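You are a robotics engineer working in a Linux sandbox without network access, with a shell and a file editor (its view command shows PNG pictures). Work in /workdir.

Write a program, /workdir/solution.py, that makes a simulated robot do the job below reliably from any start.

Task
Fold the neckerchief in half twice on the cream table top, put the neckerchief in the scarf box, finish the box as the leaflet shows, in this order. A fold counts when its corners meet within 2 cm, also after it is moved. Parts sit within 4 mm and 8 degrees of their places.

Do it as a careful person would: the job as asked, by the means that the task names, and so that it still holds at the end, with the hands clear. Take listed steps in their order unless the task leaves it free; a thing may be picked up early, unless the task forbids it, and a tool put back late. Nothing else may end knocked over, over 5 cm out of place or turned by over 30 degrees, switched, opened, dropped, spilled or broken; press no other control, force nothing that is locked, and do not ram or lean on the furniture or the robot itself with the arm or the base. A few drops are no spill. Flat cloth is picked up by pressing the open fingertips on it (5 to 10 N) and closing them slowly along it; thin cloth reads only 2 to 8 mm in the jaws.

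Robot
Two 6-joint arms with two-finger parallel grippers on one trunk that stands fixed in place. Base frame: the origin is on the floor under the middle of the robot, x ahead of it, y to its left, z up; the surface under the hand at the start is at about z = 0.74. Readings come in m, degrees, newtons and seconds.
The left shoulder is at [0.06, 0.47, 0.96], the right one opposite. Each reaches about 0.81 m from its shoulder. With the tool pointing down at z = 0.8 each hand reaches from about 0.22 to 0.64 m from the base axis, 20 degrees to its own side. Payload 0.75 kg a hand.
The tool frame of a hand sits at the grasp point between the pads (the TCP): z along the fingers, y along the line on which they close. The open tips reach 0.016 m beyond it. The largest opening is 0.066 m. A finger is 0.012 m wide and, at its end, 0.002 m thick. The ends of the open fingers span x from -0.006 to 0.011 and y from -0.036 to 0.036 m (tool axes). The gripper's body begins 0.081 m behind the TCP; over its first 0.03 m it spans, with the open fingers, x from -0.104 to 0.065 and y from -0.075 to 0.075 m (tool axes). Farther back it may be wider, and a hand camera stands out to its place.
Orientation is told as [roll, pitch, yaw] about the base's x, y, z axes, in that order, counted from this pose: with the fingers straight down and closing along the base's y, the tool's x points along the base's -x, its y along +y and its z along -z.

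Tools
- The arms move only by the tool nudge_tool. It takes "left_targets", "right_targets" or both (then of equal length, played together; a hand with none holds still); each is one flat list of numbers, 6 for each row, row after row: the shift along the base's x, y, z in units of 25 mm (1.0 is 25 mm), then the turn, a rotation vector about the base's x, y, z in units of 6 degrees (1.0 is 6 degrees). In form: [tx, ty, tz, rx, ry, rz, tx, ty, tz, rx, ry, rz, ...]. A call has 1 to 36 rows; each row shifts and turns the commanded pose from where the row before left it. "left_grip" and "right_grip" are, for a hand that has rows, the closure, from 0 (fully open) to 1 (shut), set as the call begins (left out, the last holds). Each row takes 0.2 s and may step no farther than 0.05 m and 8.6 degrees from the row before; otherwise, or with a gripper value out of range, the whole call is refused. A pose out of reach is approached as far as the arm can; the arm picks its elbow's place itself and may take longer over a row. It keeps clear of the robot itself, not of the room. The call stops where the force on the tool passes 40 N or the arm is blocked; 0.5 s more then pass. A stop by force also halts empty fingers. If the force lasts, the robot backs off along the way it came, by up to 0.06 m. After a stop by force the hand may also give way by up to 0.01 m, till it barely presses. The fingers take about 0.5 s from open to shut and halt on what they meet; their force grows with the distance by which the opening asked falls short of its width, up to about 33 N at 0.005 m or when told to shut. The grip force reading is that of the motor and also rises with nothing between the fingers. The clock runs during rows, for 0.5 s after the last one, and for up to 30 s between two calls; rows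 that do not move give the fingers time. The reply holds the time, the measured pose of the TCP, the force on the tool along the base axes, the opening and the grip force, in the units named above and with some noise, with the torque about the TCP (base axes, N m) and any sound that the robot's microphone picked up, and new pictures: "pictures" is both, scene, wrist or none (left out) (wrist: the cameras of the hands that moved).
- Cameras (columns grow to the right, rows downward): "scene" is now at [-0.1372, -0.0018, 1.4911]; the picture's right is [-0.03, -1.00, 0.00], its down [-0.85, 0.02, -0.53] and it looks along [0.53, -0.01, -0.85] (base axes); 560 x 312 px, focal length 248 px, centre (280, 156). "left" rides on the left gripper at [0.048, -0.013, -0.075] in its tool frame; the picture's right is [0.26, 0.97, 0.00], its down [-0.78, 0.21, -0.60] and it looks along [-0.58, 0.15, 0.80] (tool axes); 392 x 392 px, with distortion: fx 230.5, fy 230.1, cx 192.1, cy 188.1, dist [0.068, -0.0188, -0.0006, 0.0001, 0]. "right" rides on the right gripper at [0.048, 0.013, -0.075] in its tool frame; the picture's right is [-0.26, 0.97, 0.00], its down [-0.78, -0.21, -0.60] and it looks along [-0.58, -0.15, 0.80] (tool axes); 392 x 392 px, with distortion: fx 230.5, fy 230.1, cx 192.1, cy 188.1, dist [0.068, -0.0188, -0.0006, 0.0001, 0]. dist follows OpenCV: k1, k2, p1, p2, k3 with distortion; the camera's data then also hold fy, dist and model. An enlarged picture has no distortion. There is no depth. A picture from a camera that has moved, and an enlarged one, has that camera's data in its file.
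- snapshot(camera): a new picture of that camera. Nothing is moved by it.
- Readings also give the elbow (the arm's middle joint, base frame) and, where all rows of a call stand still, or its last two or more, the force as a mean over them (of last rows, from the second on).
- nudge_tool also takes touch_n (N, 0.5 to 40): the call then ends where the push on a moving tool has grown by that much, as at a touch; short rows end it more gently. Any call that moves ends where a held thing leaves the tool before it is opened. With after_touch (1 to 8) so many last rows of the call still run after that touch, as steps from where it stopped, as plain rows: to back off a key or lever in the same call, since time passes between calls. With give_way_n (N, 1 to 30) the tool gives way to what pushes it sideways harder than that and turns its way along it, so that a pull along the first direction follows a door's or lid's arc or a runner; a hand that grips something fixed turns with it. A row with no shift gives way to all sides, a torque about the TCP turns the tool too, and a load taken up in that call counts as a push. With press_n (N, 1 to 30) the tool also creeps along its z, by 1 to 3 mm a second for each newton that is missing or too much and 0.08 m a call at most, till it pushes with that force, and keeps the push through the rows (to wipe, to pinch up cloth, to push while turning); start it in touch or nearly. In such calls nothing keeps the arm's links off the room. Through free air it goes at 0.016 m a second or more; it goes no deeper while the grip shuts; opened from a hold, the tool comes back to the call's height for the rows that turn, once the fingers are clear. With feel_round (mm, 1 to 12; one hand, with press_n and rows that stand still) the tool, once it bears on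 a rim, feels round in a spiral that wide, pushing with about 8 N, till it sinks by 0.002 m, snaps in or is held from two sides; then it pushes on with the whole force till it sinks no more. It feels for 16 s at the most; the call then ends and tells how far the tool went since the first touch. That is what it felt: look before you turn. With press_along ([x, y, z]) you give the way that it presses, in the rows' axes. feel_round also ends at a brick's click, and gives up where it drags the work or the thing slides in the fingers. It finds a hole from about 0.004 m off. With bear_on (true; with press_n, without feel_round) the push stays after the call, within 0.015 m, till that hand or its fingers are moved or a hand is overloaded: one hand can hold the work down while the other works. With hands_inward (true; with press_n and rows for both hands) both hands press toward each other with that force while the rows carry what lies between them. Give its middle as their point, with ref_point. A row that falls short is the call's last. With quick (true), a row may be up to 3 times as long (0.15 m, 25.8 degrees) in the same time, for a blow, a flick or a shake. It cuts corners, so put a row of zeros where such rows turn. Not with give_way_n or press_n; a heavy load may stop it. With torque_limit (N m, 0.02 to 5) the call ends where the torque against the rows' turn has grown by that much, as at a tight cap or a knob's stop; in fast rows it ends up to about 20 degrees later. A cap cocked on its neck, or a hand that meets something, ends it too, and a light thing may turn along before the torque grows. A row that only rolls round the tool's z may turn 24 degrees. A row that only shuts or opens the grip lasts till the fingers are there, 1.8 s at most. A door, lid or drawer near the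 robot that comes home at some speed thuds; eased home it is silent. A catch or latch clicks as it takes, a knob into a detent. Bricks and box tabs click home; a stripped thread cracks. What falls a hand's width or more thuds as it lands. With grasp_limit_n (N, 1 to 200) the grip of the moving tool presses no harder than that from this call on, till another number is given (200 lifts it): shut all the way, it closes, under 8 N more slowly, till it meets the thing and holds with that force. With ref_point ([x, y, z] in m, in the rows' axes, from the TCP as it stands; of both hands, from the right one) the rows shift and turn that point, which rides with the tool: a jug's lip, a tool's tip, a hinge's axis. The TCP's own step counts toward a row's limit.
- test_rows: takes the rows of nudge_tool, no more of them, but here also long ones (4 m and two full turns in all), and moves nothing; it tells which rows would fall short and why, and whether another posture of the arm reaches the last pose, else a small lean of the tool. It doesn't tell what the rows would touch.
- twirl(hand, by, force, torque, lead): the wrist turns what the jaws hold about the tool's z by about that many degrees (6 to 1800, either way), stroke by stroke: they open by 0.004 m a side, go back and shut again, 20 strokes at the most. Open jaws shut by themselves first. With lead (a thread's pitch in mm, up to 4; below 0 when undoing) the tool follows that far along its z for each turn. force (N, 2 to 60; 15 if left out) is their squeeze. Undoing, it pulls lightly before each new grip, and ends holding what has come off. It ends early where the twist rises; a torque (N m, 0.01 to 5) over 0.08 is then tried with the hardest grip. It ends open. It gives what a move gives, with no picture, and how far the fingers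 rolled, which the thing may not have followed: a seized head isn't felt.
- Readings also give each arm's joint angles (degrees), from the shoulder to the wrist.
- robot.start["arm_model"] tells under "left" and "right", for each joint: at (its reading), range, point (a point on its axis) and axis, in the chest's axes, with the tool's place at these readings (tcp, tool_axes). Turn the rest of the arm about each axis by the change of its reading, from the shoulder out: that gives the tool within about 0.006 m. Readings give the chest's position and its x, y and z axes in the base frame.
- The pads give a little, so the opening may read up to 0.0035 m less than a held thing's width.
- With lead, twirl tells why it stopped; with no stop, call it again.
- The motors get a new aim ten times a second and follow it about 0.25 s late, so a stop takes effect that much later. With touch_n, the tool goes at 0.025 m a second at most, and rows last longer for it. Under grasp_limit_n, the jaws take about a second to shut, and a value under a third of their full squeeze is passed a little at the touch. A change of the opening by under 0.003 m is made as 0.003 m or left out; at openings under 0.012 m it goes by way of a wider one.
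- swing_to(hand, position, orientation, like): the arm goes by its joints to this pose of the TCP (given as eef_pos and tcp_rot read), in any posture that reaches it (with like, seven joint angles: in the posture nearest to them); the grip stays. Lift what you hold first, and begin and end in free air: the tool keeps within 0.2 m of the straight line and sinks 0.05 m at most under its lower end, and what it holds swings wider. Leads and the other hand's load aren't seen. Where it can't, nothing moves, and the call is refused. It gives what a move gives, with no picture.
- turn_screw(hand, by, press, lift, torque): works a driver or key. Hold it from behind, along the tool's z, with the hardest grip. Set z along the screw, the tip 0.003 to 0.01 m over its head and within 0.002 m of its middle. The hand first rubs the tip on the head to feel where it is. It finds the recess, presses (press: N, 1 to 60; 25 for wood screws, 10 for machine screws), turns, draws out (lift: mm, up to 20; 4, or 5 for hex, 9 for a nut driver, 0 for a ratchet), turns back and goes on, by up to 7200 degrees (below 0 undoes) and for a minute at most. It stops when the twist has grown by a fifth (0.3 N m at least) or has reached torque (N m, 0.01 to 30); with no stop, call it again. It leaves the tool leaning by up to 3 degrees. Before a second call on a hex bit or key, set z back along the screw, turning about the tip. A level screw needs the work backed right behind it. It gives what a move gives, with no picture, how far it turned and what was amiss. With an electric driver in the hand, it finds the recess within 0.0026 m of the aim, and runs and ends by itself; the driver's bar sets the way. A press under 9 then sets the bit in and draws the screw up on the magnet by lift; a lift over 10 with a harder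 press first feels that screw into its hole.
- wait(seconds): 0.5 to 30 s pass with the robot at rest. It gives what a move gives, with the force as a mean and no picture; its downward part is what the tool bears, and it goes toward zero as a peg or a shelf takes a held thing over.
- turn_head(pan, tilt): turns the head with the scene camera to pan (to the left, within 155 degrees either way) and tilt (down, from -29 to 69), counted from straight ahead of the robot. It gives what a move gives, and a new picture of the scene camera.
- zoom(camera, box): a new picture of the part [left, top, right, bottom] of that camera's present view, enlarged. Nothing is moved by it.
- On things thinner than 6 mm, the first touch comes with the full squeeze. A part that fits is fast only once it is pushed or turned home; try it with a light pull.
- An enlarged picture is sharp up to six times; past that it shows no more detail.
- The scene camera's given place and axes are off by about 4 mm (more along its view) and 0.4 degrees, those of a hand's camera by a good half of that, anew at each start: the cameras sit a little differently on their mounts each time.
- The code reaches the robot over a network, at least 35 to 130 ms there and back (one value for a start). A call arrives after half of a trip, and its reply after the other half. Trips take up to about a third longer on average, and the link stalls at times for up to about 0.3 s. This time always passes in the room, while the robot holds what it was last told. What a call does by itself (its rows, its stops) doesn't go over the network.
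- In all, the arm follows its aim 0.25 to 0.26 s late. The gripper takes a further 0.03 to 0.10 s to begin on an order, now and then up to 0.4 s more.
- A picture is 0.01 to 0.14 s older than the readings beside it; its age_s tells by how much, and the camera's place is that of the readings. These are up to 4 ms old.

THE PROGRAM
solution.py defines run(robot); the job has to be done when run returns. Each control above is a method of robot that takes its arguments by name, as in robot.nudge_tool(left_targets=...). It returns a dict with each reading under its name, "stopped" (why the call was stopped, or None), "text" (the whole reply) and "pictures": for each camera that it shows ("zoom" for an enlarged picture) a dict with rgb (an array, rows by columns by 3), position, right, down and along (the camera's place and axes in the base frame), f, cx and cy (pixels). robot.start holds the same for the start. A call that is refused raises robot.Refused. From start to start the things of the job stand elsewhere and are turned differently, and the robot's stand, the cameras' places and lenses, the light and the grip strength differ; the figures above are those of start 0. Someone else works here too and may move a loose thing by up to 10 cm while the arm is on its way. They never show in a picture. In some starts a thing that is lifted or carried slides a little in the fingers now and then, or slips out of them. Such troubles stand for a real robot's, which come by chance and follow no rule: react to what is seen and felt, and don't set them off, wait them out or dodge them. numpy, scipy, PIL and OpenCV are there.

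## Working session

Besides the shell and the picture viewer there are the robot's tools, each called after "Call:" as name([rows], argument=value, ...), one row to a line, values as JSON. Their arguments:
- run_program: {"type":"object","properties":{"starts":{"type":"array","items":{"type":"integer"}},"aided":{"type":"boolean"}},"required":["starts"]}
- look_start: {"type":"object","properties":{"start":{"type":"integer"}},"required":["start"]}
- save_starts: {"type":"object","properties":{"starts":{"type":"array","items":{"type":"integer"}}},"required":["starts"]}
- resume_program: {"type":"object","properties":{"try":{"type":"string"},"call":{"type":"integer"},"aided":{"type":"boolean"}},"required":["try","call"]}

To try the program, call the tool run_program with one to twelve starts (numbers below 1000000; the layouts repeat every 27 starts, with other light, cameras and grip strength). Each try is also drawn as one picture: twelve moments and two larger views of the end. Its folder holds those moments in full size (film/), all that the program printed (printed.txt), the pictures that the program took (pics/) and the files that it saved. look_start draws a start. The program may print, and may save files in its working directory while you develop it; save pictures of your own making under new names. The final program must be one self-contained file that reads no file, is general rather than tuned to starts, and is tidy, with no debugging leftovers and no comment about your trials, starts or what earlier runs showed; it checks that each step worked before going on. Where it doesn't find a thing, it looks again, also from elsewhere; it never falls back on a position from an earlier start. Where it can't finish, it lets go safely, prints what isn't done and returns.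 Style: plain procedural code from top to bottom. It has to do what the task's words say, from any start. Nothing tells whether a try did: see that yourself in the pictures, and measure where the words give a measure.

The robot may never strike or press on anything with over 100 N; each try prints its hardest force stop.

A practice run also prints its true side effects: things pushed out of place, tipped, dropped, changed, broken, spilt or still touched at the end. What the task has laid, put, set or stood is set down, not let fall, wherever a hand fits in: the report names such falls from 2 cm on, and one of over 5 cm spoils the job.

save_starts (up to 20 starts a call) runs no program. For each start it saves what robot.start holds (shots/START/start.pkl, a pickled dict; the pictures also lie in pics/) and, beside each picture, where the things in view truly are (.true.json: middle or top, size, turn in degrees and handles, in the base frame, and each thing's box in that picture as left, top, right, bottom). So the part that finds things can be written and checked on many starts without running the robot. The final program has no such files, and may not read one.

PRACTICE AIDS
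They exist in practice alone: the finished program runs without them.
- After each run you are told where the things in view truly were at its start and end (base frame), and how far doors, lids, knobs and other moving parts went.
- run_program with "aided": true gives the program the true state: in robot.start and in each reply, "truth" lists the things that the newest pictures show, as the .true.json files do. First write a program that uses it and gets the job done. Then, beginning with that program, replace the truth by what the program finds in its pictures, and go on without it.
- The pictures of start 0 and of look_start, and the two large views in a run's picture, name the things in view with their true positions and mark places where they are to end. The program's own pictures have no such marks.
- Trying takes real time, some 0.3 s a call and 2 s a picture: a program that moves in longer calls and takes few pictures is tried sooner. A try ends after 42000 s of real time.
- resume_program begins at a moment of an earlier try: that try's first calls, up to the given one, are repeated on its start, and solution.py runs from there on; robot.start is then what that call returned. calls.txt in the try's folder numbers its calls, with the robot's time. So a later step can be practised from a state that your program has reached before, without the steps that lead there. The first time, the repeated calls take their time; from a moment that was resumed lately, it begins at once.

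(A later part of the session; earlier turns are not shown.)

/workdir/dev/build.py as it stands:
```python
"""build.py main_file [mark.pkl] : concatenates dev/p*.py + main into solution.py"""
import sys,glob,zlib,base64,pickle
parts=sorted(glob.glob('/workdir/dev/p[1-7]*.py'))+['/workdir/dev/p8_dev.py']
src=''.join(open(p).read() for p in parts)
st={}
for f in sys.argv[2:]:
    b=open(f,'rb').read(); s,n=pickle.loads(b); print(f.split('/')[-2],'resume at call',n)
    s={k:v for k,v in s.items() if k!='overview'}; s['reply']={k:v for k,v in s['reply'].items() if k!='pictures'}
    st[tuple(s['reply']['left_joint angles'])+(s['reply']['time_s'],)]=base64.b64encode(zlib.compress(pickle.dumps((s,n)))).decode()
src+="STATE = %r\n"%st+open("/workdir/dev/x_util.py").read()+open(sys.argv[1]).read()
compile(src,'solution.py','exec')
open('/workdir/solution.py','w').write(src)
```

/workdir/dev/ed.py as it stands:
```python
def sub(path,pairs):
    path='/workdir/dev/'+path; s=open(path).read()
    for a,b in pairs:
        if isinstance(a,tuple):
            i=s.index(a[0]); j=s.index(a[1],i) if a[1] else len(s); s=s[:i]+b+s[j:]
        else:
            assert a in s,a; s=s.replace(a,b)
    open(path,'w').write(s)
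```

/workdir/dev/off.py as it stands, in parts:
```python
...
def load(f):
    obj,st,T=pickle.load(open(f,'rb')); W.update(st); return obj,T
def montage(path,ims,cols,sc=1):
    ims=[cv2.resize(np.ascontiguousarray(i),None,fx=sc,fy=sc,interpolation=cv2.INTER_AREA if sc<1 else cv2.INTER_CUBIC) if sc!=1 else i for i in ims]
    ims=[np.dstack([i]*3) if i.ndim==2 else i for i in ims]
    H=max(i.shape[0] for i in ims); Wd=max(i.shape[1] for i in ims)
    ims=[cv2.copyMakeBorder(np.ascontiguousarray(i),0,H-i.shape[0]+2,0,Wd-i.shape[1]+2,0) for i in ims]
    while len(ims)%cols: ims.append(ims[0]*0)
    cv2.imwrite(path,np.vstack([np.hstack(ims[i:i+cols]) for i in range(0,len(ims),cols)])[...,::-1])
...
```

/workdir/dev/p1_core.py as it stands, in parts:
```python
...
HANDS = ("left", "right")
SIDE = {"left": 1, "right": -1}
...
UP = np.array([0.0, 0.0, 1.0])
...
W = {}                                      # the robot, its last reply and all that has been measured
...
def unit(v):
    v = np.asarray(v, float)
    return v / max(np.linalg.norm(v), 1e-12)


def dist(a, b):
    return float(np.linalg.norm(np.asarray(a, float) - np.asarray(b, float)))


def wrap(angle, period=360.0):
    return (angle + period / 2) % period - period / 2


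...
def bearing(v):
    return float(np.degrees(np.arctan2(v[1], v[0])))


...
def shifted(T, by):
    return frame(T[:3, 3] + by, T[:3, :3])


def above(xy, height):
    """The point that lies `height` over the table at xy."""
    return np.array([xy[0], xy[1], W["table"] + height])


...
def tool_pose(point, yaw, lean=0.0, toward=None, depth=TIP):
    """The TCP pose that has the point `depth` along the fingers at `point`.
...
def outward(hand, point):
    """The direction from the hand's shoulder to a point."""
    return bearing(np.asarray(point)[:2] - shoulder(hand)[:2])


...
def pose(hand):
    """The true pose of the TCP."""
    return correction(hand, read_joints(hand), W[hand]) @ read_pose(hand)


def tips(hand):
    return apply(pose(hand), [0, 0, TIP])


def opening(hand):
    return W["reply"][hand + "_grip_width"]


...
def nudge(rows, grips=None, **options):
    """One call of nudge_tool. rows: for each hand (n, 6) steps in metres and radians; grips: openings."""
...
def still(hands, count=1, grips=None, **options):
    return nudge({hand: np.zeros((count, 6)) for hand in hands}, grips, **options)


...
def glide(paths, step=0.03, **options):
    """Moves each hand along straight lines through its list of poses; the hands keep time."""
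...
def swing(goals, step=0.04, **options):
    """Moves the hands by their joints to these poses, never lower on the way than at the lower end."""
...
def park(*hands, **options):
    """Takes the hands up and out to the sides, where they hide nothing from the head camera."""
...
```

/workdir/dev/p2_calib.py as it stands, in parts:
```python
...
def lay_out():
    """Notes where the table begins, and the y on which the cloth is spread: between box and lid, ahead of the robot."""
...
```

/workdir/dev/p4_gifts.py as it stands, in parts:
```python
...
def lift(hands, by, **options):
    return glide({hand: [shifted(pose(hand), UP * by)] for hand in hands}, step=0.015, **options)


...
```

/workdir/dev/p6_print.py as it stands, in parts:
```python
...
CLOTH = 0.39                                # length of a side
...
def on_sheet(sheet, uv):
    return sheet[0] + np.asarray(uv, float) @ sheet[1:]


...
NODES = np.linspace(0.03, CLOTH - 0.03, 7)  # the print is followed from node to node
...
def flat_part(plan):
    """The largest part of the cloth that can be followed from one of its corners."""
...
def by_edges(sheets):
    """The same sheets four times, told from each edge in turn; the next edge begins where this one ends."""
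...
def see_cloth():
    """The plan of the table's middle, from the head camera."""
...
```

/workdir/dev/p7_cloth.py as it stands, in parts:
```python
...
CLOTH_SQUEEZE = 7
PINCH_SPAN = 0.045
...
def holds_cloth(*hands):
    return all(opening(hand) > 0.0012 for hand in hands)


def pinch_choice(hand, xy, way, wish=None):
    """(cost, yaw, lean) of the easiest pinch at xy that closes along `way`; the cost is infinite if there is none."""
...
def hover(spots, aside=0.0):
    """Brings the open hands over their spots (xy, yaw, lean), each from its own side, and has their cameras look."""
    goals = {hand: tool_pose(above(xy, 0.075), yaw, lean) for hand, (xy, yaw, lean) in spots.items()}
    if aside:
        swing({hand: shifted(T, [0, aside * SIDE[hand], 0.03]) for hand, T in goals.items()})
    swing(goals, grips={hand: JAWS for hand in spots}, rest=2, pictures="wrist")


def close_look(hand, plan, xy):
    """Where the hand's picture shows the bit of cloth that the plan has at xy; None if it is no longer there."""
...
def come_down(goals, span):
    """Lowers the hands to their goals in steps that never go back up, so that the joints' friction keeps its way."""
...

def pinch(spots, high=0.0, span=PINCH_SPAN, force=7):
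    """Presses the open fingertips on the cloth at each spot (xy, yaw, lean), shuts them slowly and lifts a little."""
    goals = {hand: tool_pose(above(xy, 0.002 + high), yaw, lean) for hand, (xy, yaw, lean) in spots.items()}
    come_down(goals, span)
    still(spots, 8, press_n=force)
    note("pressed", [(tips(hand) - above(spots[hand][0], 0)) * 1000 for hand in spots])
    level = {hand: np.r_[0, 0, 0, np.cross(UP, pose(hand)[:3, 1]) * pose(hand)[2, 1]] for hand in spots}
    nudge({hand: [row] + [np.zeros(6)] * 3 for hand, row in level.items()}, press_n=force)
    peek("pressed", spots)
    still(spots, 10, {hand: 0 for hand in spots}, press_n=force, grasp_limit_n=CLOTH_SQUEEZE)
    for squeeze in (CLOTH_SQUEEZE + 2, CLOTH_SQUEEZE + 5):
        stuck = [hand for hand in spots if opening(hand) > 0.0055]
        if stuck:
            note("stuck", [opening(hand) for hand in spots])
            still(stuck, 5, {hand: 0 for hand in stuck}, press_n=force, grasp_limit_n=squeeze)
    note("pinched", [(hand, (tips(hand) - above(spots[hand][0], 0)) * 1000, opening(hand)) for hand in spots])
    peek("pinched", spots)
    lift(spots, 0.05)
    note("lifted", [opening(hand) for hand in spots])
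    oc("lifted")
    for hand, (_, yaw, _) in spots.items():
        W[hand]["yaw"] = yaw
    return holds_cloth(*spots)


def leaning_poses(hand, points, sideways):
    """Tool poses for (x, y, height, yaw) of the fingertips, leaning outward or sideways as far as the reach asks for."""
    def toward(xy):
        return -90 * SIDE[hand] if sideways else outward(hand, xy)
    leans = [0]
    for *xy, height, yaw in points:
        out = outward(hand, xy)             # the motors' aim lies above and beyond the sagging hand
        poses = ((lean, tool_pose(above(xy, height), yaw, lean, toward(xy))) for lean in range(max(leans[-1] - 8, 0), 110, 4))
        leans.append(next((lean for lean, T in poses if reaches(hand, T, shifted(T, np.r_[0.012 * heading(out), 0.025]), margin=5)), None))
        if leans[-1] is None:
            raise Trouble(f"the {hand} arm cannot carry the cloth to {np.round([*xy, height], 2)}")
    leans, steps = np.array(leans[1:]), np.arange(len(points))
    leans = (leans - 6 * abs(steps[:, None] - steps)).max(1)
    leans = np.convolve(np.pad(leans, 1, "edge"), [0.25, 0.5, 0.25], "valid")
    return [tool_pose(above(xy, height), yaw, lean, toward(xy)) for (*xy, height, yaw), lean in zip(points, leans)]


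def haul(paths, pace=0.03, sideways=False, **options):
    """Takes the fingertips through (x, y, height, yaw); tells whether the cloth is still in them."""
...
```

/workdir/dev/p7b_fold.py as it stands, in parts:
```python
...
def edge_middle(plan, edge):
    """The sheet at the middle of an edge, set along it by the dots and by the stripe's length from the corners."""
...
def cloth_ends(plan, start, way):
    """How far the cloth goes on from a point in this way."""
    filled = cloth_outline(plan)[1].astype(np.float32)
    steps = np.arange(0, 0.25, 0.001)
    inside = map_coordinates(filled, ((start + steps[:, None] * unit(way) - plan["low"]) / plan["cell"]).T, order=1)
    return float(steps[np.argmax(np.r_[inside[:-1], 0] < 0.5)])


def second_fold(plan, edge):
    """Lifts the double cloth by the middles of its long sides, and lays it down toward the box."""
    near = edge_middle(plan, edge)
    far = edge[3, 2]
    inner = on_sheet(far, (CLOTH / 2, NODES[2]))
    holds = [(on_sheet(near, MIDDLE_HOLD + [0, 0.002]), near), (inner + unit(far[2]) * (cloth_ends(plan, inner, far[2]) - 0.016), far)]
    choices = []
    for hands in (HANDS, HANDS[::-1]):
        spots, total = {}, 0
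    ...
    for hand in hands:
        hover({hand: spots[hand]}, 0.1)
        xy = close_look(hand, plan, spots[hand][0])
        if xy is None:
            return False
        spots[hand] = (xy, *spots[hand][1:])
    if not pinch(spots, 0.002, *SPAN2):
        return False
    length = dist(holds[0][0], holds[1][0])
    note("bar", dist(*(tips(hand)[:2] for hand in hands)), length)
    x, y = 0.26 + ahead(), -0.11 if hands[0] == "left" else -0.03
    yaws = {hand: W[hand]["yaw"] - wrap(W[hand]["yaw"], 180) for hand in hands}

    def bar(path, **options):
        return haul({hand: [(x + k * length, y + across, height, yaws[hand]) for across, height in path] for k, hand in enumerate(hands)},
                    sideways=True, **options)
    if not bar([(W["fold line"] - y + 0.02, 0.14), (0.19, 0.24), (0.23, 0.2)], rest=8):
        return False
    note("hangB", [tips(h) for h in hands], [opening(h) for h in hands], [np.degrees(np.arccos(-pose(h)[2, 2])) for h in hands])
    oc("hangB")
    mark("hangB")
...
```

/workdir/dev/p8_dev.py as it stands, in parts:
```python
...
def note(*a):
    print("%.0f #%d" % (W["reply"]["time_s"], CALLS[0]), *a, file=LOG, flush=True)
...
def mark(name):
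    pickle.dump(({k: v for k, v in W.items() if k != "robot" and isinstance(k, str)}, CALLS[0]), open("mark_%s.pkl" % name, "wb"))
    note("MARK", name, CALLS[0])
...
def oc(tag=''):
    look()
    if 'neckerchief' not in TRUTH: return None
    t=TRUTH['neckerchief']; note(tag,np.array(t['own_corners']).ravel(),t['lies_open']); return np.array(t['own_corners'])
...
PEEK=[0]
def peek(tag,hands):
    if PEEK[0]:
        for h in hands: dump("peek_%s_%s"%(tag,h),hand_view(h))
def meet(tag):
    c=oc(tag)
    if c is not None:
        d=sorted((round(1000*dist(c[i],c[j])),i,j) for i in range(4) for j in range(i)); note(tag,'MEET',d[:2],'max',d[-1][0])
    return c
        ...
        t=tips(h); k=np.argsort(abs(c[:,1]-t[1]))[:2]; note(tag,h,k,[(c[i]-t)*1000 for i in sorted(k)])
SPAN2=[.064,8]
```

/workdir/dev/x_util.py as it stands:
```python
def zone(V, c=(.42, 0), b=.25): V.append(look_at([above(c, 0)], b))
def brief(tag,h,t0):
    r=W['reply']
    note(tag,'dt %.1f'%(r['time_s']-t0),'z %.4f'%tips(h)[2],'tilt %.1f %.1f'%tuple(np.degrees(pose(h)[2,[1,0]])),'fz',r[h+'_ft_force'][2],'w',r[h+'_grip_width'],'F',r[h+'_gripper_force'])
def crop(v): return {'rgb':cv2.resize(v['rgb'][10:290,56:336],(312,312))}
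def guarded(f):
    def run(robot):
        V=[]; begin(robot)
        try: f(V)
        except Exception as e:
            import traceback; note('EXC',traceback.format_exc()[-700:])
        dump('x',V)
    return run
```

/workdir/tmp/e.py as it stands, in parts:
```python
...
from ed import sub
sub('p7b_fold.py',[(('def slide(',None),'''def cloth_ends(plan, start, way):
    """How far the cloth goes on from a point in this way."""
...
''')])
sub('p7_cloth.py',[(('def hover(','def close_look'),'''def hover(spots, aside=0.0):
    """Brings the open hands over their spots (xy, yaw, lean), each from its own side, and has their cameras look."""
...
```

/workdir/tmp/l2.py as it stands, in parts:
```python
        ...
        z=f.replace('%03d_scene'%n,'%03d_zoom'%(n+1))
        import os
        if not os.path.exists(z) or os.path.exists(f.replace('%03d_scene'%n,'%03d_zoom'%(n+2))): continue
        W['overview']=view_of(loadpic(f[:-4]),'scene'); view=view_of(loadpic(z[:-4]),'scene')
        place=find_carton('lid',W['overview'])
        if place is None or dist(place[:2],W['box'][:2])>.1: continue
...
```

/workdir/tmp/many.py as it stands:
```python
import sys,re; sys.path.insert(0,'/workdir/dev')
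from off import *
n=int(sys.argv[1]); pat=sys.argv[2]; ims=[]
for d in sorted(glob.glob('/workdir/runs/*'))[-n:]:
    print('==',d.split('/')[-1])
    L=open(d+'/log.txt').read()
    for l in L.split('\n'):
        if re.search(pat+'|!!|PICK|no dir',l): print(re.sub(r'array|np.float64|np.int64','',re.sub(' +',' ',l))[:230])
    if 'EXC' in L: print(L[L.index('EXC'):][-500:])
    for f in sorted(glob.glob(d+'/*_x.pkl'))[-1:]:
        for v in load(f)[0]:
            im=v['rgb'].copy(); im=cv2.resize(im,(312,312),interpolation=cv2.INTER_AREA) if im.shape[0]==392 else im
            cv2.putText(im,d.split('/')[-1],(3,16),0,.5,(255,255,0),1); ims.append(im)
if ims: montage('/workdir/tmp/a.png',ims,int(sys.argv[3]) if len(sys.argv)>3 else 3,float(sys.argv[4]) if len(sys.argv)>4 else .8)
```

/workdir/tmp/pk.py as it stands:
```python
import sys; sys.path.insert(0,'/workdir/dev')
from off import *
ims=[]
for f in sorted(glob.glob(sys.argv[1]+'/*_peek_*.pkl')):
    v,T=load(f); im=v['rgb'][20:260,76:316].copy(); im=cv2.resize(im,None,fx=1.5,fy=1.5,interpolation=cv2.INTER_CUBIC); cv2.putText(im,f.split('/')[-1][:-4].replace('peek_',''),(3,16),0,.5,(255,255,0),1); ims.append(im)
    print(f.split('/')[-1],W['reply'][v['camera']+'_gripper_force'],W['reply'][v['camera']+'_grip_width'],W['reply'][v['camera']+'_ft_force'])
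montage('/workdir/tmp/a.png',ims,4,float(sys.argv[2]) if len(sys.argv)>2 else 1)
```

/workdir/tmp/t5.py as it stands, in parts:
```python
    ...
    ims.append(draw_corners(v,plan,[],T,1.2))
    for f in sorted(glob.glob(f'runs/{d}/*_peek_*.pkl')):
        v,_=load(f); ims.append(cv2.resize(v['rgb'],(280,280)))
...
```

View /workdir/tmp/a.png

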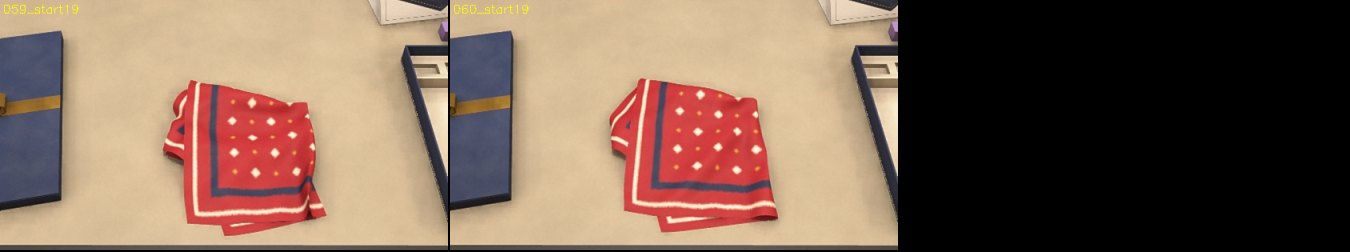

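```bash
cd /workdir
python3 - <<'E'
import sys; sys.path.insert(0,'dev')
from ed import sub
sub('p7b_fold.py',[
(('def second_fold(','    length = dist(holds'),'''def scoop(hand, xy, way, span=0.04, push=0.02, lean=8, out=0.008):
    """Takes all the layers of the edge at xy: one fingertip slides in on the table, in this way, and rolls them up."""
    yaw = bearing(way) - 90 * SIDE[hand]
    come_down({hand: tool_pose(above(xy + way * (span / 2 - out), 0.004), yaw, lean, bearing(way))}, span)
    still([hand], 6, press_n=4, press_along=[0, 0, -1])
    start = tips(hand)
    peek("down", [hand])
    if push:
        nudge({hand: [np.r_[way * 0.002, 0, 0, 0, 0]] * int((push + 0.005) / 0.002) + [np.zeros(6)] * 2}, press_n=4, press_along=[0, 0, -1])
        note("pushed", (tips(hand) - start) * 1000)
        peek("pushed", [hand])
    still([hand], 10, {hand: 0}, press_n=5, press_along=[0, 0, -1], grasp_limit_n=CLOTH_SQUEEZE)
    note("scooped", (tips(hand) - start) * 1000, opening(hand))
    peek("scooped", [hand])
    W[hand]["yaw"] = yaw
    return holds_cloth(hand)


def second_fold(plan, edge):
    """Lifts the double cloth by the middles of its long sides, and lays it down toward the box."""
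    near = edge_middle(plan, edge)
    far = edge[3, 2]
    inner = on_sheet(far, (CLOTH / 2, NODES[2]))
    holds = [(on_sheet(near, (CLOTH / 2, OPT["depth"])), near), (inner + unit(far[2]) * (cloth_ends(plan, inner, far[2]) - 0.014), far)]
    choices = []
    for hands in (HANDS, HANDS[::-1]):
        spots, total = {}, 0
        for hand, (xy, sheet), back in zip(hands, holds, (180, 0)):
            cost, yaw, lean = pinch_choice(hand, xy, sheet[1], outward(hand, xy) + wrap(bearing(sheet[2]) + back - outward(hand, xy)))
            spots[hand], total = (xy, yaw, lean), total + cost
        choices.append((total, spots))
    spots = min(choices, key=lambda choice: choice[0])[1]
    hands = list(spots)
    if "scoop" in OPT:
        spots[hands[0]] = (holds[0][0], bearing(near[2]) - 90 * SIDE[hands[0]], 0)
    for hand in hands:
        hover({hand: spots[hand]}, 0.1)
        xy = close_look(hand, plan, spots[hand][0])
        if xy is None:
            return False
        spots[hand] = (xy, *spots[hand][1:])
        if "scoop" in OPT and hand == hands[0]:
            scoop(hand, xy, unit(near[2]), *OPT["scoop"])
            oc("scooped")
            del spots[hand]
            mark("scooped")
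    if not pinch(spots, 0.002, *OPT["pinch"]):
        return False
    if "scoop" in OPT:
        holds = [(tips(hand)[:2], 0) for hand in hands]
'''),
('''    yaws = {hand: W[hand]["yaw"] - wrap(W[hand]["yaw"], 180) for hand in hands}
''','''    yaws = {hand: W[hand]["yaw"] - wrap(W[hand]["yaw"], 90) for hand in hands}
    more = 0.015 * ("scoop" in OPT)
'''),
('y + across, height, yaws[hand]) for across','y + across, height + more * (1 - k) * min(height / 0.1, 1), yaws[hand]) for across'),
])
sub('p7_cloth.py',[('''    lift(spots, 0.05)
''','''    lift(spots, 0.02)
''')])
sub('p8_dev.py',[('SPAN2=[.064,8]','''OPT={}
import os
def pick(options):
    k=len(os.listdir('/workdir/runs')); note('PICK',k,options[k%len(options)]); return options[k%len(options)]''')])
E
cat > dev/m_x.py <<'E'
@guarded
def run(V):
    lay_out(); OPT.update(pick([dict(depth=0,scoop=(.04,.02,8,.008),pinch=(.045,7)),dict(depth=.004,pinch=(.048,10))]))
    plan=see_cloth()
    E=by_edges(flat_part(plan)); edge=[e for e in E if (3,0) in e and (3,2) in e][0]
    PEEK[0]=1
    ok=second_fold(plan,edge); note('ok',ok)
    park(*HANDS); meet('fold2'); V.append(see_cloth()['view']); mark('fold2')
E
python3 dev/build.py dev/m_x.py runs/057_start19/mark_fold1.pkl
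```

```text
057_start19 resume at call 169
```

Call:
resume_program(try="057_start19", call=169, aided=true)

```text
start 19: the program ran to its end; ended at 377 s after 34 calls; force stops 0; side effects: none; picture: runs/061_start19/film.png
truly, at the start (base frame, m): neckerchief middle [0.389, -0.093, 0.758], its own corners [[0.377, -0.002, 0.741], [0.346, -0.112, 0.741], [0.334, -0.251, 0.741], [0.467, -0.023, 0.741]], 25% lying open; cream table top top [0.56, -0.05, 0.74], turned -90.0 degrees; scarf box top [0.359, -0.435, 0.744], turned -90.0 degrees; scarf box lid middle [0.416, 0.382, 0.766], turned -80.0 degrees; scent bottle middle [0.715, 0.47, 0.756], turned -85.0 degrees; cedar block middle [0.382, 0.162, 0.755], turned -165.0 degrees; ring case middle [0.647, 0.144, 0.755], turned 137.0 degrees; guest soap middle [0.582, -0.187, 0.754], turned -100.0 degrees; lip balm middle [0.594, -0.357, 0.754], turned -74.0 degrees; scarf box middle [0.39, -0.435, 0.76], turned -90.0 degrees
truly, at the end (base frame, m): neckerchief middle [0.379, -0.025, 0.748], its own corners [[0.274, 0.061, 0.741], [0.356, 0.09, 0.741], [0.338, 0.063, 0.741], [0.25, 0.022, 0.742]], 30% lying open; cream table top top [0.56, -0.05, 0.74], turned -90.0 degrees; scarf box top [0.359, -0.435, 0.744], turned -90.0 degrees; scarf box lid middle [0.416, 0.382, 0.766], turned -80.0 degrees; scent bottle middle [0.715, 0.47, 0.756], turned -85.0 degrees; cedar block middle [0.305, 0.549, 0.755], turned -90.0 degrees; ring case middle [0.622, 0.473, 0.755], turned -180.0 degrees; guest soap middle [0.601, -0.411, 0.754], turned -90.0 degrees; lip balm middle [0.596, -0.464, 0.754], turned -91.0 degrees; scarf box middle [0.39, -0.435, 0.76], turned -90.0 degrees
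```

Call:
resume_program(try="057_start19", call=169, aided=true)

```text
start 19: the program ran to its end; ended at 393 s after 45 calls; force stops 0; side effects: none; picture: runs/062_start19/film.png
truly, at the start (base frame, m): neckerchief middle [0.389, -0.093, 0.758], its own corners [[0.377, -0.002, 0.741], [0.346, -0.112, 0.741], [0.334, -0.251, 0.741], [0.467, -0.023, 0.741]], 25% lying open; cream table top top [0.56, -0.05, 0.74], turned -90.0 degrees; scarf box top [0.359, -0.435, 0.744], turned -90.0 degrees; scarf box lid middle [0.416, 0.382, 0.766], turned -80.0 degrees; scent bottle middle [0.715, 0.47, 0.756], turned -85.0 degrees; cedar block middle [0.382, 0.162, 0.755], turned -165.0 degrees; ring case middle [0.647, 0.144, 0.755], turned 137.0 degrees; guest soap middle [0.582, -0.187, 0.754], turned -100.0 degrees; lip balm middle [0.594, -0.357, 0.754], turned -74.0 degrees; scarf box middle [0.39, -0.435, 0.76], turned -90.0 degrees
truly, at the end (base frame, m): neckerchief middle [0.36, -0.033, 0.748], its own corners [[0.214, 0.012, 0.741], [0.395, 0.13, 0.741], [0.379, 0.106, 0.741], [0.209, -0.029, 0.742]], 33% lying open; cream table top top [0.56, -0.05, 0.74], turned -90.0 degrees; scarf box top [0.359, -0.435, 0.744], turned -90.0 degrees; scarf box lid middle [0.416, 0.382, 0.766], turned -80.0 degrees; scent bottle middle [0.715, 0.47, 0.756], turned -85.0 degrees; cedar block middle [0.305, 0.549, 0.755], turned -90.0 degrees; ring case middle [0.622, 0.473, 0.755], turned -180.0 degrees; guest soap middle [0.601, -0.411, 0.754], turned -90.0 degrees; lip balm middle [0.596, -0.464, 0.754], turned -91.0 degrees; scarf box middle [0.39, -0.435, 0.76], turned -90.0 degrees
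```

```bash
cd /workdir; python3 tmp/many.py 2 'pushed|scooped|pinched|stuck|lifted|hangB \[ ?0|MEET|laid2 \['
```

```text
== 061_start19
321 #171 PICK 81 {'depth': 0.004, 'pinch': (0.048, 10)}
354 #188 stuck [0.0063, 0.0116]
355 #189 pinched [('left', ([ 2.085, -3.154, 0.754]), 0.002), ('right', ([5.098, 7.593, 2.524]), 0.0039)]
357 #192 lifted [0.002, 0.0039]
357 #193 lifted [ 0.295 0.142 0.741 0.303 0.151 0.741 0.295 -0.22 0.741 0.286 -0.207 0.741] 0.46
362 #195 hangB [0.273 0.128 0.767 0.349 0.098 0.741 0.33 0.077 0.741 0.273 0.109 0.767] 0.09
364 #197 laid2 [0.273 0.061 0.741 0.356 0.09 0.741 0.338 0.063 0.741 0.25 0.022 0.742] 0.27
364 #197 laid2 MEET [(32, 2, 1), (45, 3, 0)] max 126
377 #202 fold2 MEET [(32, 2, 1), (46, 3, 0)] max 126
== 062_start19
321 #171 PICK 82 {'depth': 0, 'scoop': (0.04, 0.02, 8, 0.008), 'pinch': (0.045, 7)}
343 #184 pushed [ 8.65 -5.525 0.042]
349 #186 scooped [19.89 -6.878 -1.552] 0.0022
349 #188 scooped [ 0.292 0.152 0.741 0.295 0.152 0.741 0.279 -0.225 0.741 0.271 -0.218 0.741] 0.48
349 #188 MARK scooped 188
371 #201 pinched [('right', ([2.784, 5.535, 2.427]), 0.0029)]
373 #203 lifted [0.0029]
373 #204 lifted [ 0.311 0.151 0.741 0.312 0.152 0.741 0.305 -0.227 0.741 0.297 -0.221 0.741] 0.46
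378 #206 hangB [0.228 0.152 0.799 0.38 0.171 0.741 0.36 0.123 0.741 0.245 0.114 0.794] 0.12
381 #208 laid2 [ 0.208 0.008 0.741 0.394 0.137 0.741 0.376 0.11 0.741 0.208 -0.029 0.742] 0.31
381 #208 laid2 MEET [(32, 2, 1), (37, 3, 0)] max 249
393 #213 fold2 MEET [(29, 2, 1), (41, 3, 0)] max 245
```

View /workdir/tmp/a.png

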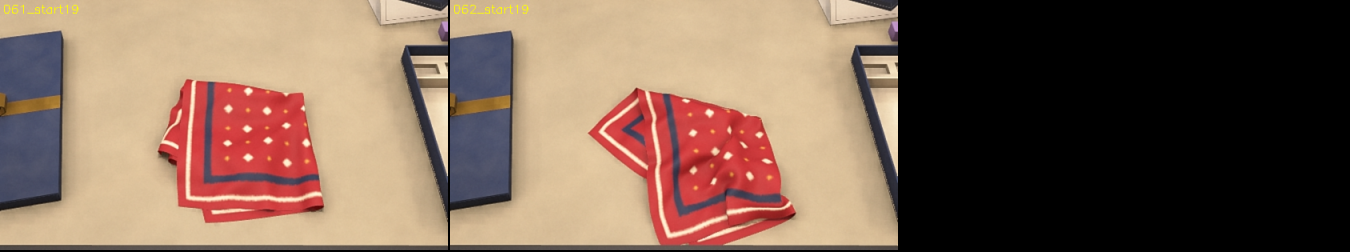

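```bash
cd /workdir; python3 tmp/pk.py runs/062_start19; cut -c1-160 runs/033*/log.txt | head -50
```

```text
183_peek_down_left.pkl 0.6 0.0392 [-2.5, 5.5, 10.3]
185_peek_pushed_left.pkl 1.2 0.0395 [-7.8, 12.5, 7.5]
187_peek_scooped_left.pkl 7.5 0.0022 [-2.5, 4.5, 7.8]
200_peek_pressed_right.pkl 0.5 0.0454 [-8.8, -11.0, 10.5]
202_peek_pinched_right.pkl 8.2 0.0029 [-3.0, -3.1, 10.6]
313 #163  [ 0.263  0.163  0.741  0.314  0.124  0.741  0.269 -0.229  0.741  0.262 -0.222  0.741] 0.49
325 #168 level dt 2.2 z 0.7428 tilt 7.7 0.1 fz 6.0 w 0.0404 F 0.3
325 #168 MARK down 168
327 #169 step dt 2.3 z 0.7429 tilt 7.5 -0.2 fz 5.6 w 0.0406 F 1.0
327 #169 moved [ 0.005 -0.003  0.   ]
330 #170 step dt 2.7 z 0.7430 tilt 7.6 -0.9 fz 6.2 w 0.0401 F 0.8
330 #170 moved [ 0.017 -0.005  0.   ]
332 #171 step dt 2.5 z 0.7428 tilt 7.4 -0.9 fz 5.0 w 0.0399 F 0.6
332 #171 moved [ 0.027 -0.005 -0.   ]
332 #172 pushed [ 0.263  0.163  0.741  0.314  0.124  0.741  0.269 -0.229  0.741  0.262 -0.222  0.741] 0.49
334 #173 level dt 4.1 z 0.7409 tilt 1.8 -0.8 fz 7.8 w 0.0393 F 0.0
339 #174 shut dt 5.0 z 0.7413 tilt 2.3 -1.8 fz 9.0 w 0.0116 F 8.5
339 #175 pinched [ 0.256  0.142  0.741  0.313  0.116  0.741  0.268 -0.226  0.741  0.26  -0.215  0.741] 0.45
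341 #176 up [ 0.306 -0.024  0.764] [0.2, 1.2, -4.5] 0.0029 7.9
341 #177 up [ 0.255  0.152  0.741  0.312  0.121  0.741  0.263 -0.217  0.741  0.255 -0.201  0.741] 0.45
```

View /workdir/tmp/a.png

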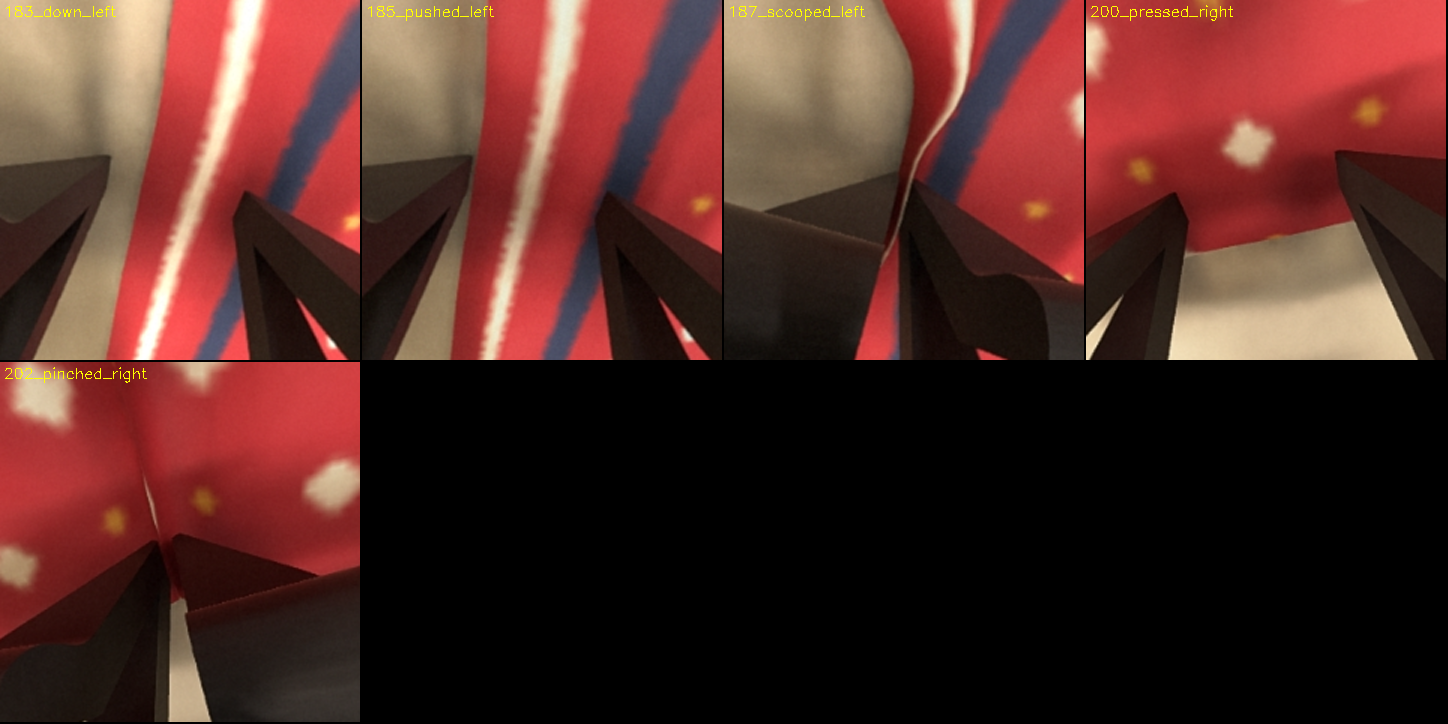

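```bash
cd /workdir
python3 - <<'E'
import sys; sys.path.insert(0,'dev')
from ed import sub
sub('p7_cloth.py',[
(('def pinch(spots,','def leaning_poses'),'''def press_on(spots, high=0.0, span=PINCH_SPAN, force=7):
    """Presses the open fingertips evenly on the cloth at each spot (xy, yaw, lean)."""
    come_down({hand: tool_pose(above(xy, 0.002 + high), yaw, lean) for hand, (xy, yaw, lean) in spots.items()}, span)
    still(spots, 8, press_n=force)
    level = {hand: np.r_[0, 0, 0, np.cross(UP, pose(hand)[:3, 1]) * pose(hand)[2, 1]] for hand in spots}
    nudge({hand: [row] + [np.zeros(6)] * 3 for hand, row in level.items()}, press_n=force)
    note("pressed", [(tips(hand) - above(spots[hand][0], 0)) * 1000 for hand in spots])
    peek("pressed", spots)
    for hand, (_, yaw, _) in spots.items():
        W[hand]["yaw"] = yaw


def gather(hands, force=7):
    """Shuts the pressing fingers slowly."""
    still(hands, 10, {hand: 0 for hand in hands}, press_n=force, grasp_limit_n=CLOTH_SQUEEZE)
    for squeeze in (CLOTH_SQUEEZE + 2, CLOTH_SQUEEZE + 5):
        stuck = [hand for hand in hands if opening(hand) > 0.0055]
        if stuck:
            note("stuck", [opening(hand) for hand in hands])
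            still(stuck, 5, {hand: 0 for hand in stuck}, press_n=force, grasp_limit_n=squeeze)
    note("pinched", [(hand, opening(hand)) for hand in hands])
    peek("pinched", hands)


def pinch(spots, high=0.0, span=PINCH_SPAN, force=7):
    """Pinches the cloth at each spot (xy, yaw, lean) and lifts a little; tells whether the hands have it."""
    press_on(spots, high, span, force)
    gather(list(spots), force)
    lift(spots, 0.04)
    note("lifted", [opening(hand) for hand in spots])
    return holds_cloth(*spots)


''')])
sub('p7b_fold.py',[
(('def scoop(','def second_fold('),''),
(('    if "scoop" in OPT:\n        spots[hands[0]]','    length = dist(holds'),'''    for hand in hands:
        hover({hand: spots[hand]}, 0.1)
        xy = close_look(hand, plan, spots[hand][0])
        if xy is None:
            return False
        spots[hand] = (xy, *spots[hand][1:])
    if not OPT["take"](hands, spots, unit(near[1]) * np.sign(near[1][1])):
        return False
'''),
('''    more = 0.015 * ("scoop" in OPT)
''',''),(' + more * (1 - k) * min(height / 0.1, 1)','')])
E
cat > dev/m_x.py <<'E'
def drawn(tag):
    c=oc(); note('DRAWN',tag,((c-C0[0])[:,:2]*1000).round().ravel())
C0=[0]
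def done(hands):
    drawn('closed'); lift(hands,.03); note('lifted',[opening(h) for h in hands]); return opening(hands[0])>.0026 and opening(hands[0])<.006
def tent(hands,spots,along):
    n,f=hands
    press_on({f:spots[f]},.002); gather([f])
    glide({f:[shifted(pose(f),[-.006,0,.05])]},step=.012); drawn('tent'); peek('tent',[n])
    press_on({n:spots[n]},.003); gather([n]); glide({f:[shifted(pose(f),[.006,0,-.03])]},step=.012)
    return done(hands)
def twice(hands,spots,along):
    n,f=hands; xy,yaw,lean=spots[n]
    press_on({n:(xy+.008*along,yaw,lean)},.002,.066,8)
    for w in (.061,.056,.051,.046): still([n],2,{n:w},press_n=8)
    drawn('part'); peek('part',[n]); note('part',opening(n))
    lift([n],.02)
    press_on({n:spots[n]},.002,.066,8); press_on({f:spots[f]},.002); gather(hands,8)
    return done(hands)
def push(hands,spots,along):
    n,f=hands; xy=spots[n][0]
    lift(hands,.05); swing({h:shifted(pose(h),[0,.12*SIDE[h],0]) for h in hands})
    def at(h,d,z): return tool_pose(above(xy+[.012,0]+d*SIDE[h]*along,z),bearing(along)+180*(h=='left'),42)
    swing({h:at(h,.1,.07) for h in HANDS},grips={h:0 for h in HANDS})
    come_down({h:at(h,.042,.005) for h in HANDS},0)
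    still(HANDS,8,press_n=6,press_along=[0,0,-1]); t0={h:tips(h) for h in HANDS}; note('pressed',[(t0[h]-above(xy,0))*1000 for h in HANDS])
    for k in range(4):
        nudge({h:[np.r_[-SIDE[h]*along*.002,0,0,0,0]]*4 for h in HANDS},press_n=6,press_along=[0,0,-1])
        moved=[(tips(h)-t0[h])*1000 for h in HANDS]; note('moved',moved)
        if moved[1][1]-moved[0][1]>34: break
    drawn('pushed'); peek('pushed',['left']); lift(HANDS,.05); drawn('left')
    for h in hands: swing({h:shifted(pose(h),[0,.1*SIDE[h],.04])})
    for h in hands: hover({h:spots[h]},.1)
    peek('arch',[n])
    press_on(spots,.002); gather(hands)
    return done(hands)
@guarded
def run(V):
    lay_out(); OPT.update(depth=.014,take=pick([tent,twice,push]))
    plan=see_cloth(); C0[0]=oc()
    E=by_edges(flat_part(plan)); edge=[e for e in E if (3,0) in e and (3,2) in e][0]
    PEEK[0]=1
    ok=second_fold(plan,edge); note('ok',ok)
    if ok: park(*HANDS); meet('fold2'); V.append(see_cloth()['view']); mark('fold2')
E
python3 dev/build.py dev/m_x.py runs/057_start19/mark_fold1.pkl
cat > tmp/pk.py <<'E'
import sys,re; sys.path.insert(0,'/workdir/dev')
from off import *
ims=[]
for d in sorted(glob.glob('/workdir/runs/*'))[-int(sys.argv[1]):]:
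  for f in sorted(glob.glob(d+'/*_peek_*.pkl')):
    if not re.search(sys.argv[2],f): continue
    v,T=load(f); im=v['rgb'][0:260,66:326].copy(); cv2.putText(im,d.split('/')[-1][:4]+f.split('/')[-1][9:-4],(3,16),0,.45,(255,255,0),1); ims.append(im)
  for f in sorted(glob.glob(d+'/*_x.pkl'))[-1:]:
    for v in load(f)[0]: ims.append(cv2.resize(v['rgb'][:,124:436],(260,260),interpolation=cv2.INTER_AREA))
montage('/workdir/tmp/a.png',ims,int(sys.argv[3]) if len(sys.argv)>3 else 6,1)
E
```

```text
057_start19 resume at call 169
```

Call:
resume_program(try="057_start19", call=169, aided=true)

```text
start 19: the program ran to its end; ended at 347 s after 12 calls; force stops 0; side effects: none; picture: runs/063_start19/film.png
truly, at the start (base frame, m): neckerchief middle [0.389, -0.093, 0.758], its own corners [[0.377, -0.002, 0.741], [0.346, -0.112, 0.741], [0.334, -0.251, 0.741], [0.467, -0.023, 0.741]], 25% lying open; cream table top top [0.56, -0.05, 0.74], turned -90.0 degrees; scarf box top [0.359, -0.435, 0.744], turned -90.0 degrees; scarf box lid middle [0.416, 0.382, 0.766], turned -80.0 degrees; scent bottle middle [0.715, 0.47, 0.756], turned -85.0 degrees; cedar block middle [0.382, 0.162, 0.755], turned -165.0 degrees; ring case middle [0.647, 0.144, 0.755], turned 137.0 degrees; guest soap middle [0.582, -0.187, 0.754], turned -100.0 degrees; lip balm middle [0.594, -0.357, 0.754], turned -74.0 degrees; scarf box middle [0.39, -0.435, 0.76], turned -90.0 degrees
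truly, at the end (base frame, m): neckerchief middle [0.378, -0.038, 0.742], its own corners [[0.297, 0.159, 0.741], [0.299, 0.16, 0.741], [0.281, -0.229, 0.741], [0.274, -0.222, 0.741]], 50% lying open; cream table top top [0.56, -0.05, 0.74], turned -90.0 degrees; scarf box top [0.359, -0.435, 0.744], turned -90.0 degrees; scarf box lid middle [0.416, 0.382, 0.766], turned -80.0 degrees; scent bottle middle [0.715, 0.47, 0.756], turned -85.0 degrees; cedar block middle [0.305, 0.549, 0.755], turned -90.0 degrees; ring case middle [0.622, 0.473, 0.755], turned -180.0 degrees; guest soap middle [0.601, -0.411, 0.754], turned -90.0 degrees; lip balm middle [0.596, -0.464, 0.754], turned -91.0 degrees; scarf box middle [0.39, -0.435, 0.76], turned -90.0 degrees
```

Call:
resume_program(try="057_start19", call=169, aided=true)

```text
start 19: the program ran to its end; ended at 372 s after 38 calls; force stops 0; side effects: neckerchief is still touched; picture: runs/064_start19/film.png
truly, at the start (base frame, m): neckerchief middle [0.389, -0.093, 0.758], its own corners [[0.377, -0.002, 0.741], [0.346, -0.112, 0.741], [0.334, -0.251, 0.741], [0.467, -0.023, 0.741]], 25% lying open; cream table top top [0.56, -0.05, 0.74], turned -90.0 degrees; scarf box top [0.359, -0.435, 0.744], turned -90.0 degrees; scarf box lid middle [0.416, 0.382, 0.766], turned -80.0 degrees; scent bottle middle [0.715, 0.47, 0.756], turned -85.0 degrees; cedar block middle [0.382, 0.162, 0.755], turned -165.0 degrees; ring case middle [0.647, 0.144, 0.755], turned 137.0 degrees; guest soap middle [0.582, -0.187, 0.754], turned -100.0 degrees; lip balm middle [0.594, -0.357, 0.754], turned -74.0 degrees; scarf box middle [0.39, -0.435, 0.76], turned -90.0 degrees
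truly, at the end (base frame, m): neckerchief middle [0.382, -0.041, 0.744], its own corners [[0.31, 0.144, 0.741], [0.312, 0.145, 0.741], [0.297, -0.23, 0.741], [0.277, -0.203, 0.741]], 46% lying open; cream table top top [0.56, -0.05, 0.74], turned -90.0 degrees; scarf box top [0.359, -0.435, 0.744], turned -90.0 degrees; scarf box lid middle [0.416, 0.382, 0.766], turned -80.0 degrees; scent bottle middle [0.715, 0.47, 0.756], turned -85.0 degrees; ring case middle [0.622, 0.473, 0.755], turned -180.0 degrees; guest soap middle [0.601, -0.411, 0.754], turned -90.0 degrees; scarf box middle [0.39, -0.435, 0.76], turned -90.0 degrees
```

Call:
resume_program(try="057_start19", call=169, aided=true)

```text
start 19: the program ran to its end; ended at 420 s after 74 calls; force stops 0; side effects: none; picture: runs/065_start19/film.png
truly, at the start (base frame, m): neckerchief middle [0.389, -0.093, 0.758], its own corners [[0.377, -0.002, 0.741], [0.346, -0.112, 0.741], [0.334, -0.251, 0.741], [0.467, -0.023, 0.741]], 25% lying open; cream table top top [0.56, -0.05, 0.74], turned -90.0 degrees; scarf box top [0.359, -0.435, 0.744], turned -90.0 degrees; scarf box lid middle [0.416, 0.382, 0.766], turned -80.0 degrees; scent bottle middle [0.715, 0.47, 0.756], turned -85.0 degrees; cedar block middle [0.382, 0.162, 0.755], turned -165.0 degrees; ring case middle [0.647, 0.144, 0.755], turned 137.0 degrees; guest soap middle [0.582, -0.187, 0.754], turned -100.0 degrees; lip balm middle [0.594, -0.357, 0.754], turned -74.0 degrees; scarf box middle [0.39, -0.435, 0.76], turned -90.0 degrees
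truly, at the end (base frame, m): neckerchief middle [0.341, -0.052, 0.744], its own corners [[0.236, 0.026, 0.741], [0.235, 0.019, 0.741], [0.239, 0.034, 0.741], [0.229, -0.005, 0.742]], 26% lying open; cream table top top [0.56, -0.05, 0.74], turned -90.0 degrees; scarf box top [0.359, -0.435, 0.744], turned -90.0 degrees; scarf box lid middle [0.416, 0.382, 0.766], turned -80.0 degrees; scent bottle middle [0.715, 0.47, 0.756], turned -85.0 degrees; cedar block middle [0.305, 0.549, 0.755], turned -90.0 degrees; ring case middle [0.622, 0.473, 0.755], turned -180.0 degrees; guest soap middle [0.601, -0.411, 0.754], turned -90.0 degrees; lip balm middle [0.596, -0.464, 0.754], turned -91.0 degrees; scarf box middle [0.39, -0.435, 0.76], turned -90.0 degrees
```

```bash
cd /workdir; python3 tmp/many.py 3 'DRAWN|pressed|moved|part|pinched|stuck|lifted|hangB \[ ?0|MEET|laid2 \['; python3 tmp/pk.py 3 left
```

```text
== 063_start19
321 #171 PICK 83 <function push at 0x7f778b43e980>
~~~~^^^^^^^^^^^^^^^^^^^^^^^^^^^^^^^^^^^^^^
  File "solution.py", line 1533, in come_down
    glide({hand: [shifted(T, UP * min(room, pose(hand)[2, 3] - T[2, 3] - 0.0015))] for hand, T in goals.items()}, step=0.015)
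    ~~~~~^^^^^^^^^^^^^^^^^^^^^^^^^^^^^^^^^^^^^^^^^^^^^^^^^^^^^^^^^^^^^^^^^^^^^^^^^^^^^^^^^^^^^^^^^^^^^^^^^^^^^^^^^^^^^^^^^^^^
  File "solution.py", line 264, in glide
    raise Trouble(f"the {hand} arm cannot follow its path")
<run_path>.Trouble: the right arm cannot follow its path


== 064_start19
321 #171 PICK 84 <function tent at 0x7f954be6a840>
347 #186 pressed [([1.218, 2.913, 2.46 ])]
352 #188 pinched [('right', 0.0043)]
354 #191 DRAWN tent [23. -6. 22. -6. 19. -5. 21. -5.]
364 #201 pressed [([-0.302, -0.428, -0.36 ])]
370 #203 pinched [('left', 0.0024)]
371 #206 DRAWN closed [ 11. -18. 10. -18. 17. -2. 12. 11.]
372 #207 lifted [0.0022, 0.0043]
== 065_start19
321 #171 PICK 85 <function twice at 0x7fcc485ae8e0>
359 #200 pressed [([ 0.694, -0.176, -0.329])]
364 #206 DRAWN part [ -7. -15. -8. -15. -2. 4. -2. 5.]
364 #207 part 0.0451
376 #217 pressed [([ 2.739, -3.109, -0.083])]
386 #227 pressed [([1.347, 0.805, 2.419])]
393 #229 pinched [('left', 0.0032), ('right', 0.0038)]
393 #232 DRAWN closed [-12. -37. -15. -39. 4. 18. 1. 29.]
395 #233 lifted [0.0032, 0.0041]
400 #235 hangB [0.253 0.119 0.795 0.259 0.108 0.791 0.256 0.096 0.776 0.249 0.101 0.793] 0.06
403 #237 laid2 [ 0.235 0.025 0.741 0.235 0.019 0.741 0.239 0.034 0.741 0.229 -0.005 0.742] 0.23
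403 #237 laid2 MEET [(6, 1, 0), (10, 2, 0)] max 40
420 #242 fold2 MEET [(7, 1, 0), (9, 2, 0)] max 40
```

View /workdir/tmp/a.png

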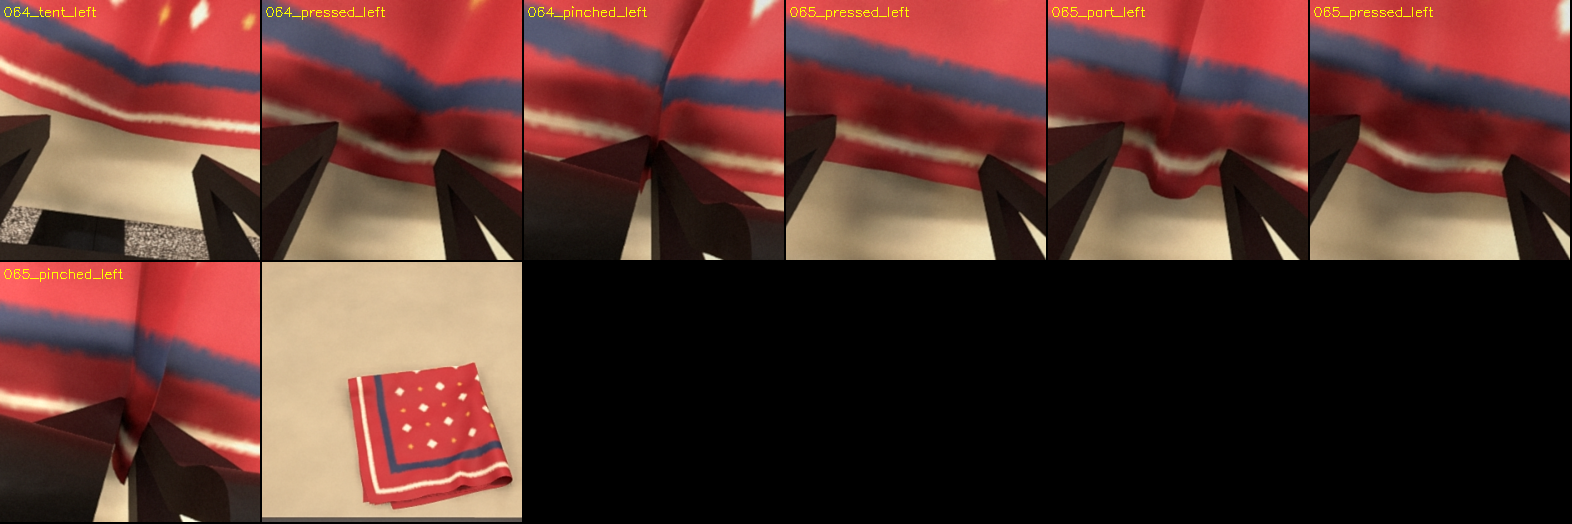

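```bash
cd /workdir
cp dev/m_x.py tmp/m_takes.py
cat > dev/m_x.py <<'E'
@guarded
def run(V):
    lay_out(); hands=['left','right']; x,y,length=.26,-.11,.172
    h0,path=pick([(.19,[(.085,.16),(.165,.12),(.205,.075),(.225,.04),(.235,.016)]),
                  (.19,[(.115,.155),(.195,.10),(.225,.05),(.235,.016)]),
                  (.19,[(.085,.155),(.13,.145),(.17,.125),(.205,.085),(.225,.045),(.235,.016)])])
    yaws={h:W[h]['yaw'] for h in hands}
    def bar(path, **options):
        return haul({hand: [(x + k * length, y + .235 - d, height, yaws[hand]) for d, height in path] for k, hand in enumerate(hands)}, sideways=True, **options)
    for k in range(2): bar([(0,h0)],pace=.01,rest=2)
    note('hang',[tips(h) for h in hands]); oc('hangB')
    bar(path,pace=.125,quick=True,rest=1); note('end',[tips(h) for h in hands])
    meet('laid2')
    still(HANDS, 3, {hand: 0.035 for hand in HANDS})
    haul({hand: [(*(tips(hand)[:2]-[0,sweep]), height, yaws[hand]) for sweep, height in ((0.03, 0.014), (0.035, 0.08))] for hand in HANDS}, pace=0.012, sideways=True)
    for h in HANDS: swing({h:shifted(pose(h),[0,.15*SIDE[h],.03])})
    park(*HANDS); meet('fold2'); V.append(see_cloth()['view']); mark('fold2')
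E
python3 dev/build.py dev/m_x.py runs/065_start19/mark_hangB.pkl; ls runs | tail -2
```

```text
065_start19 resume at call 235
064_start19
065_start19
```

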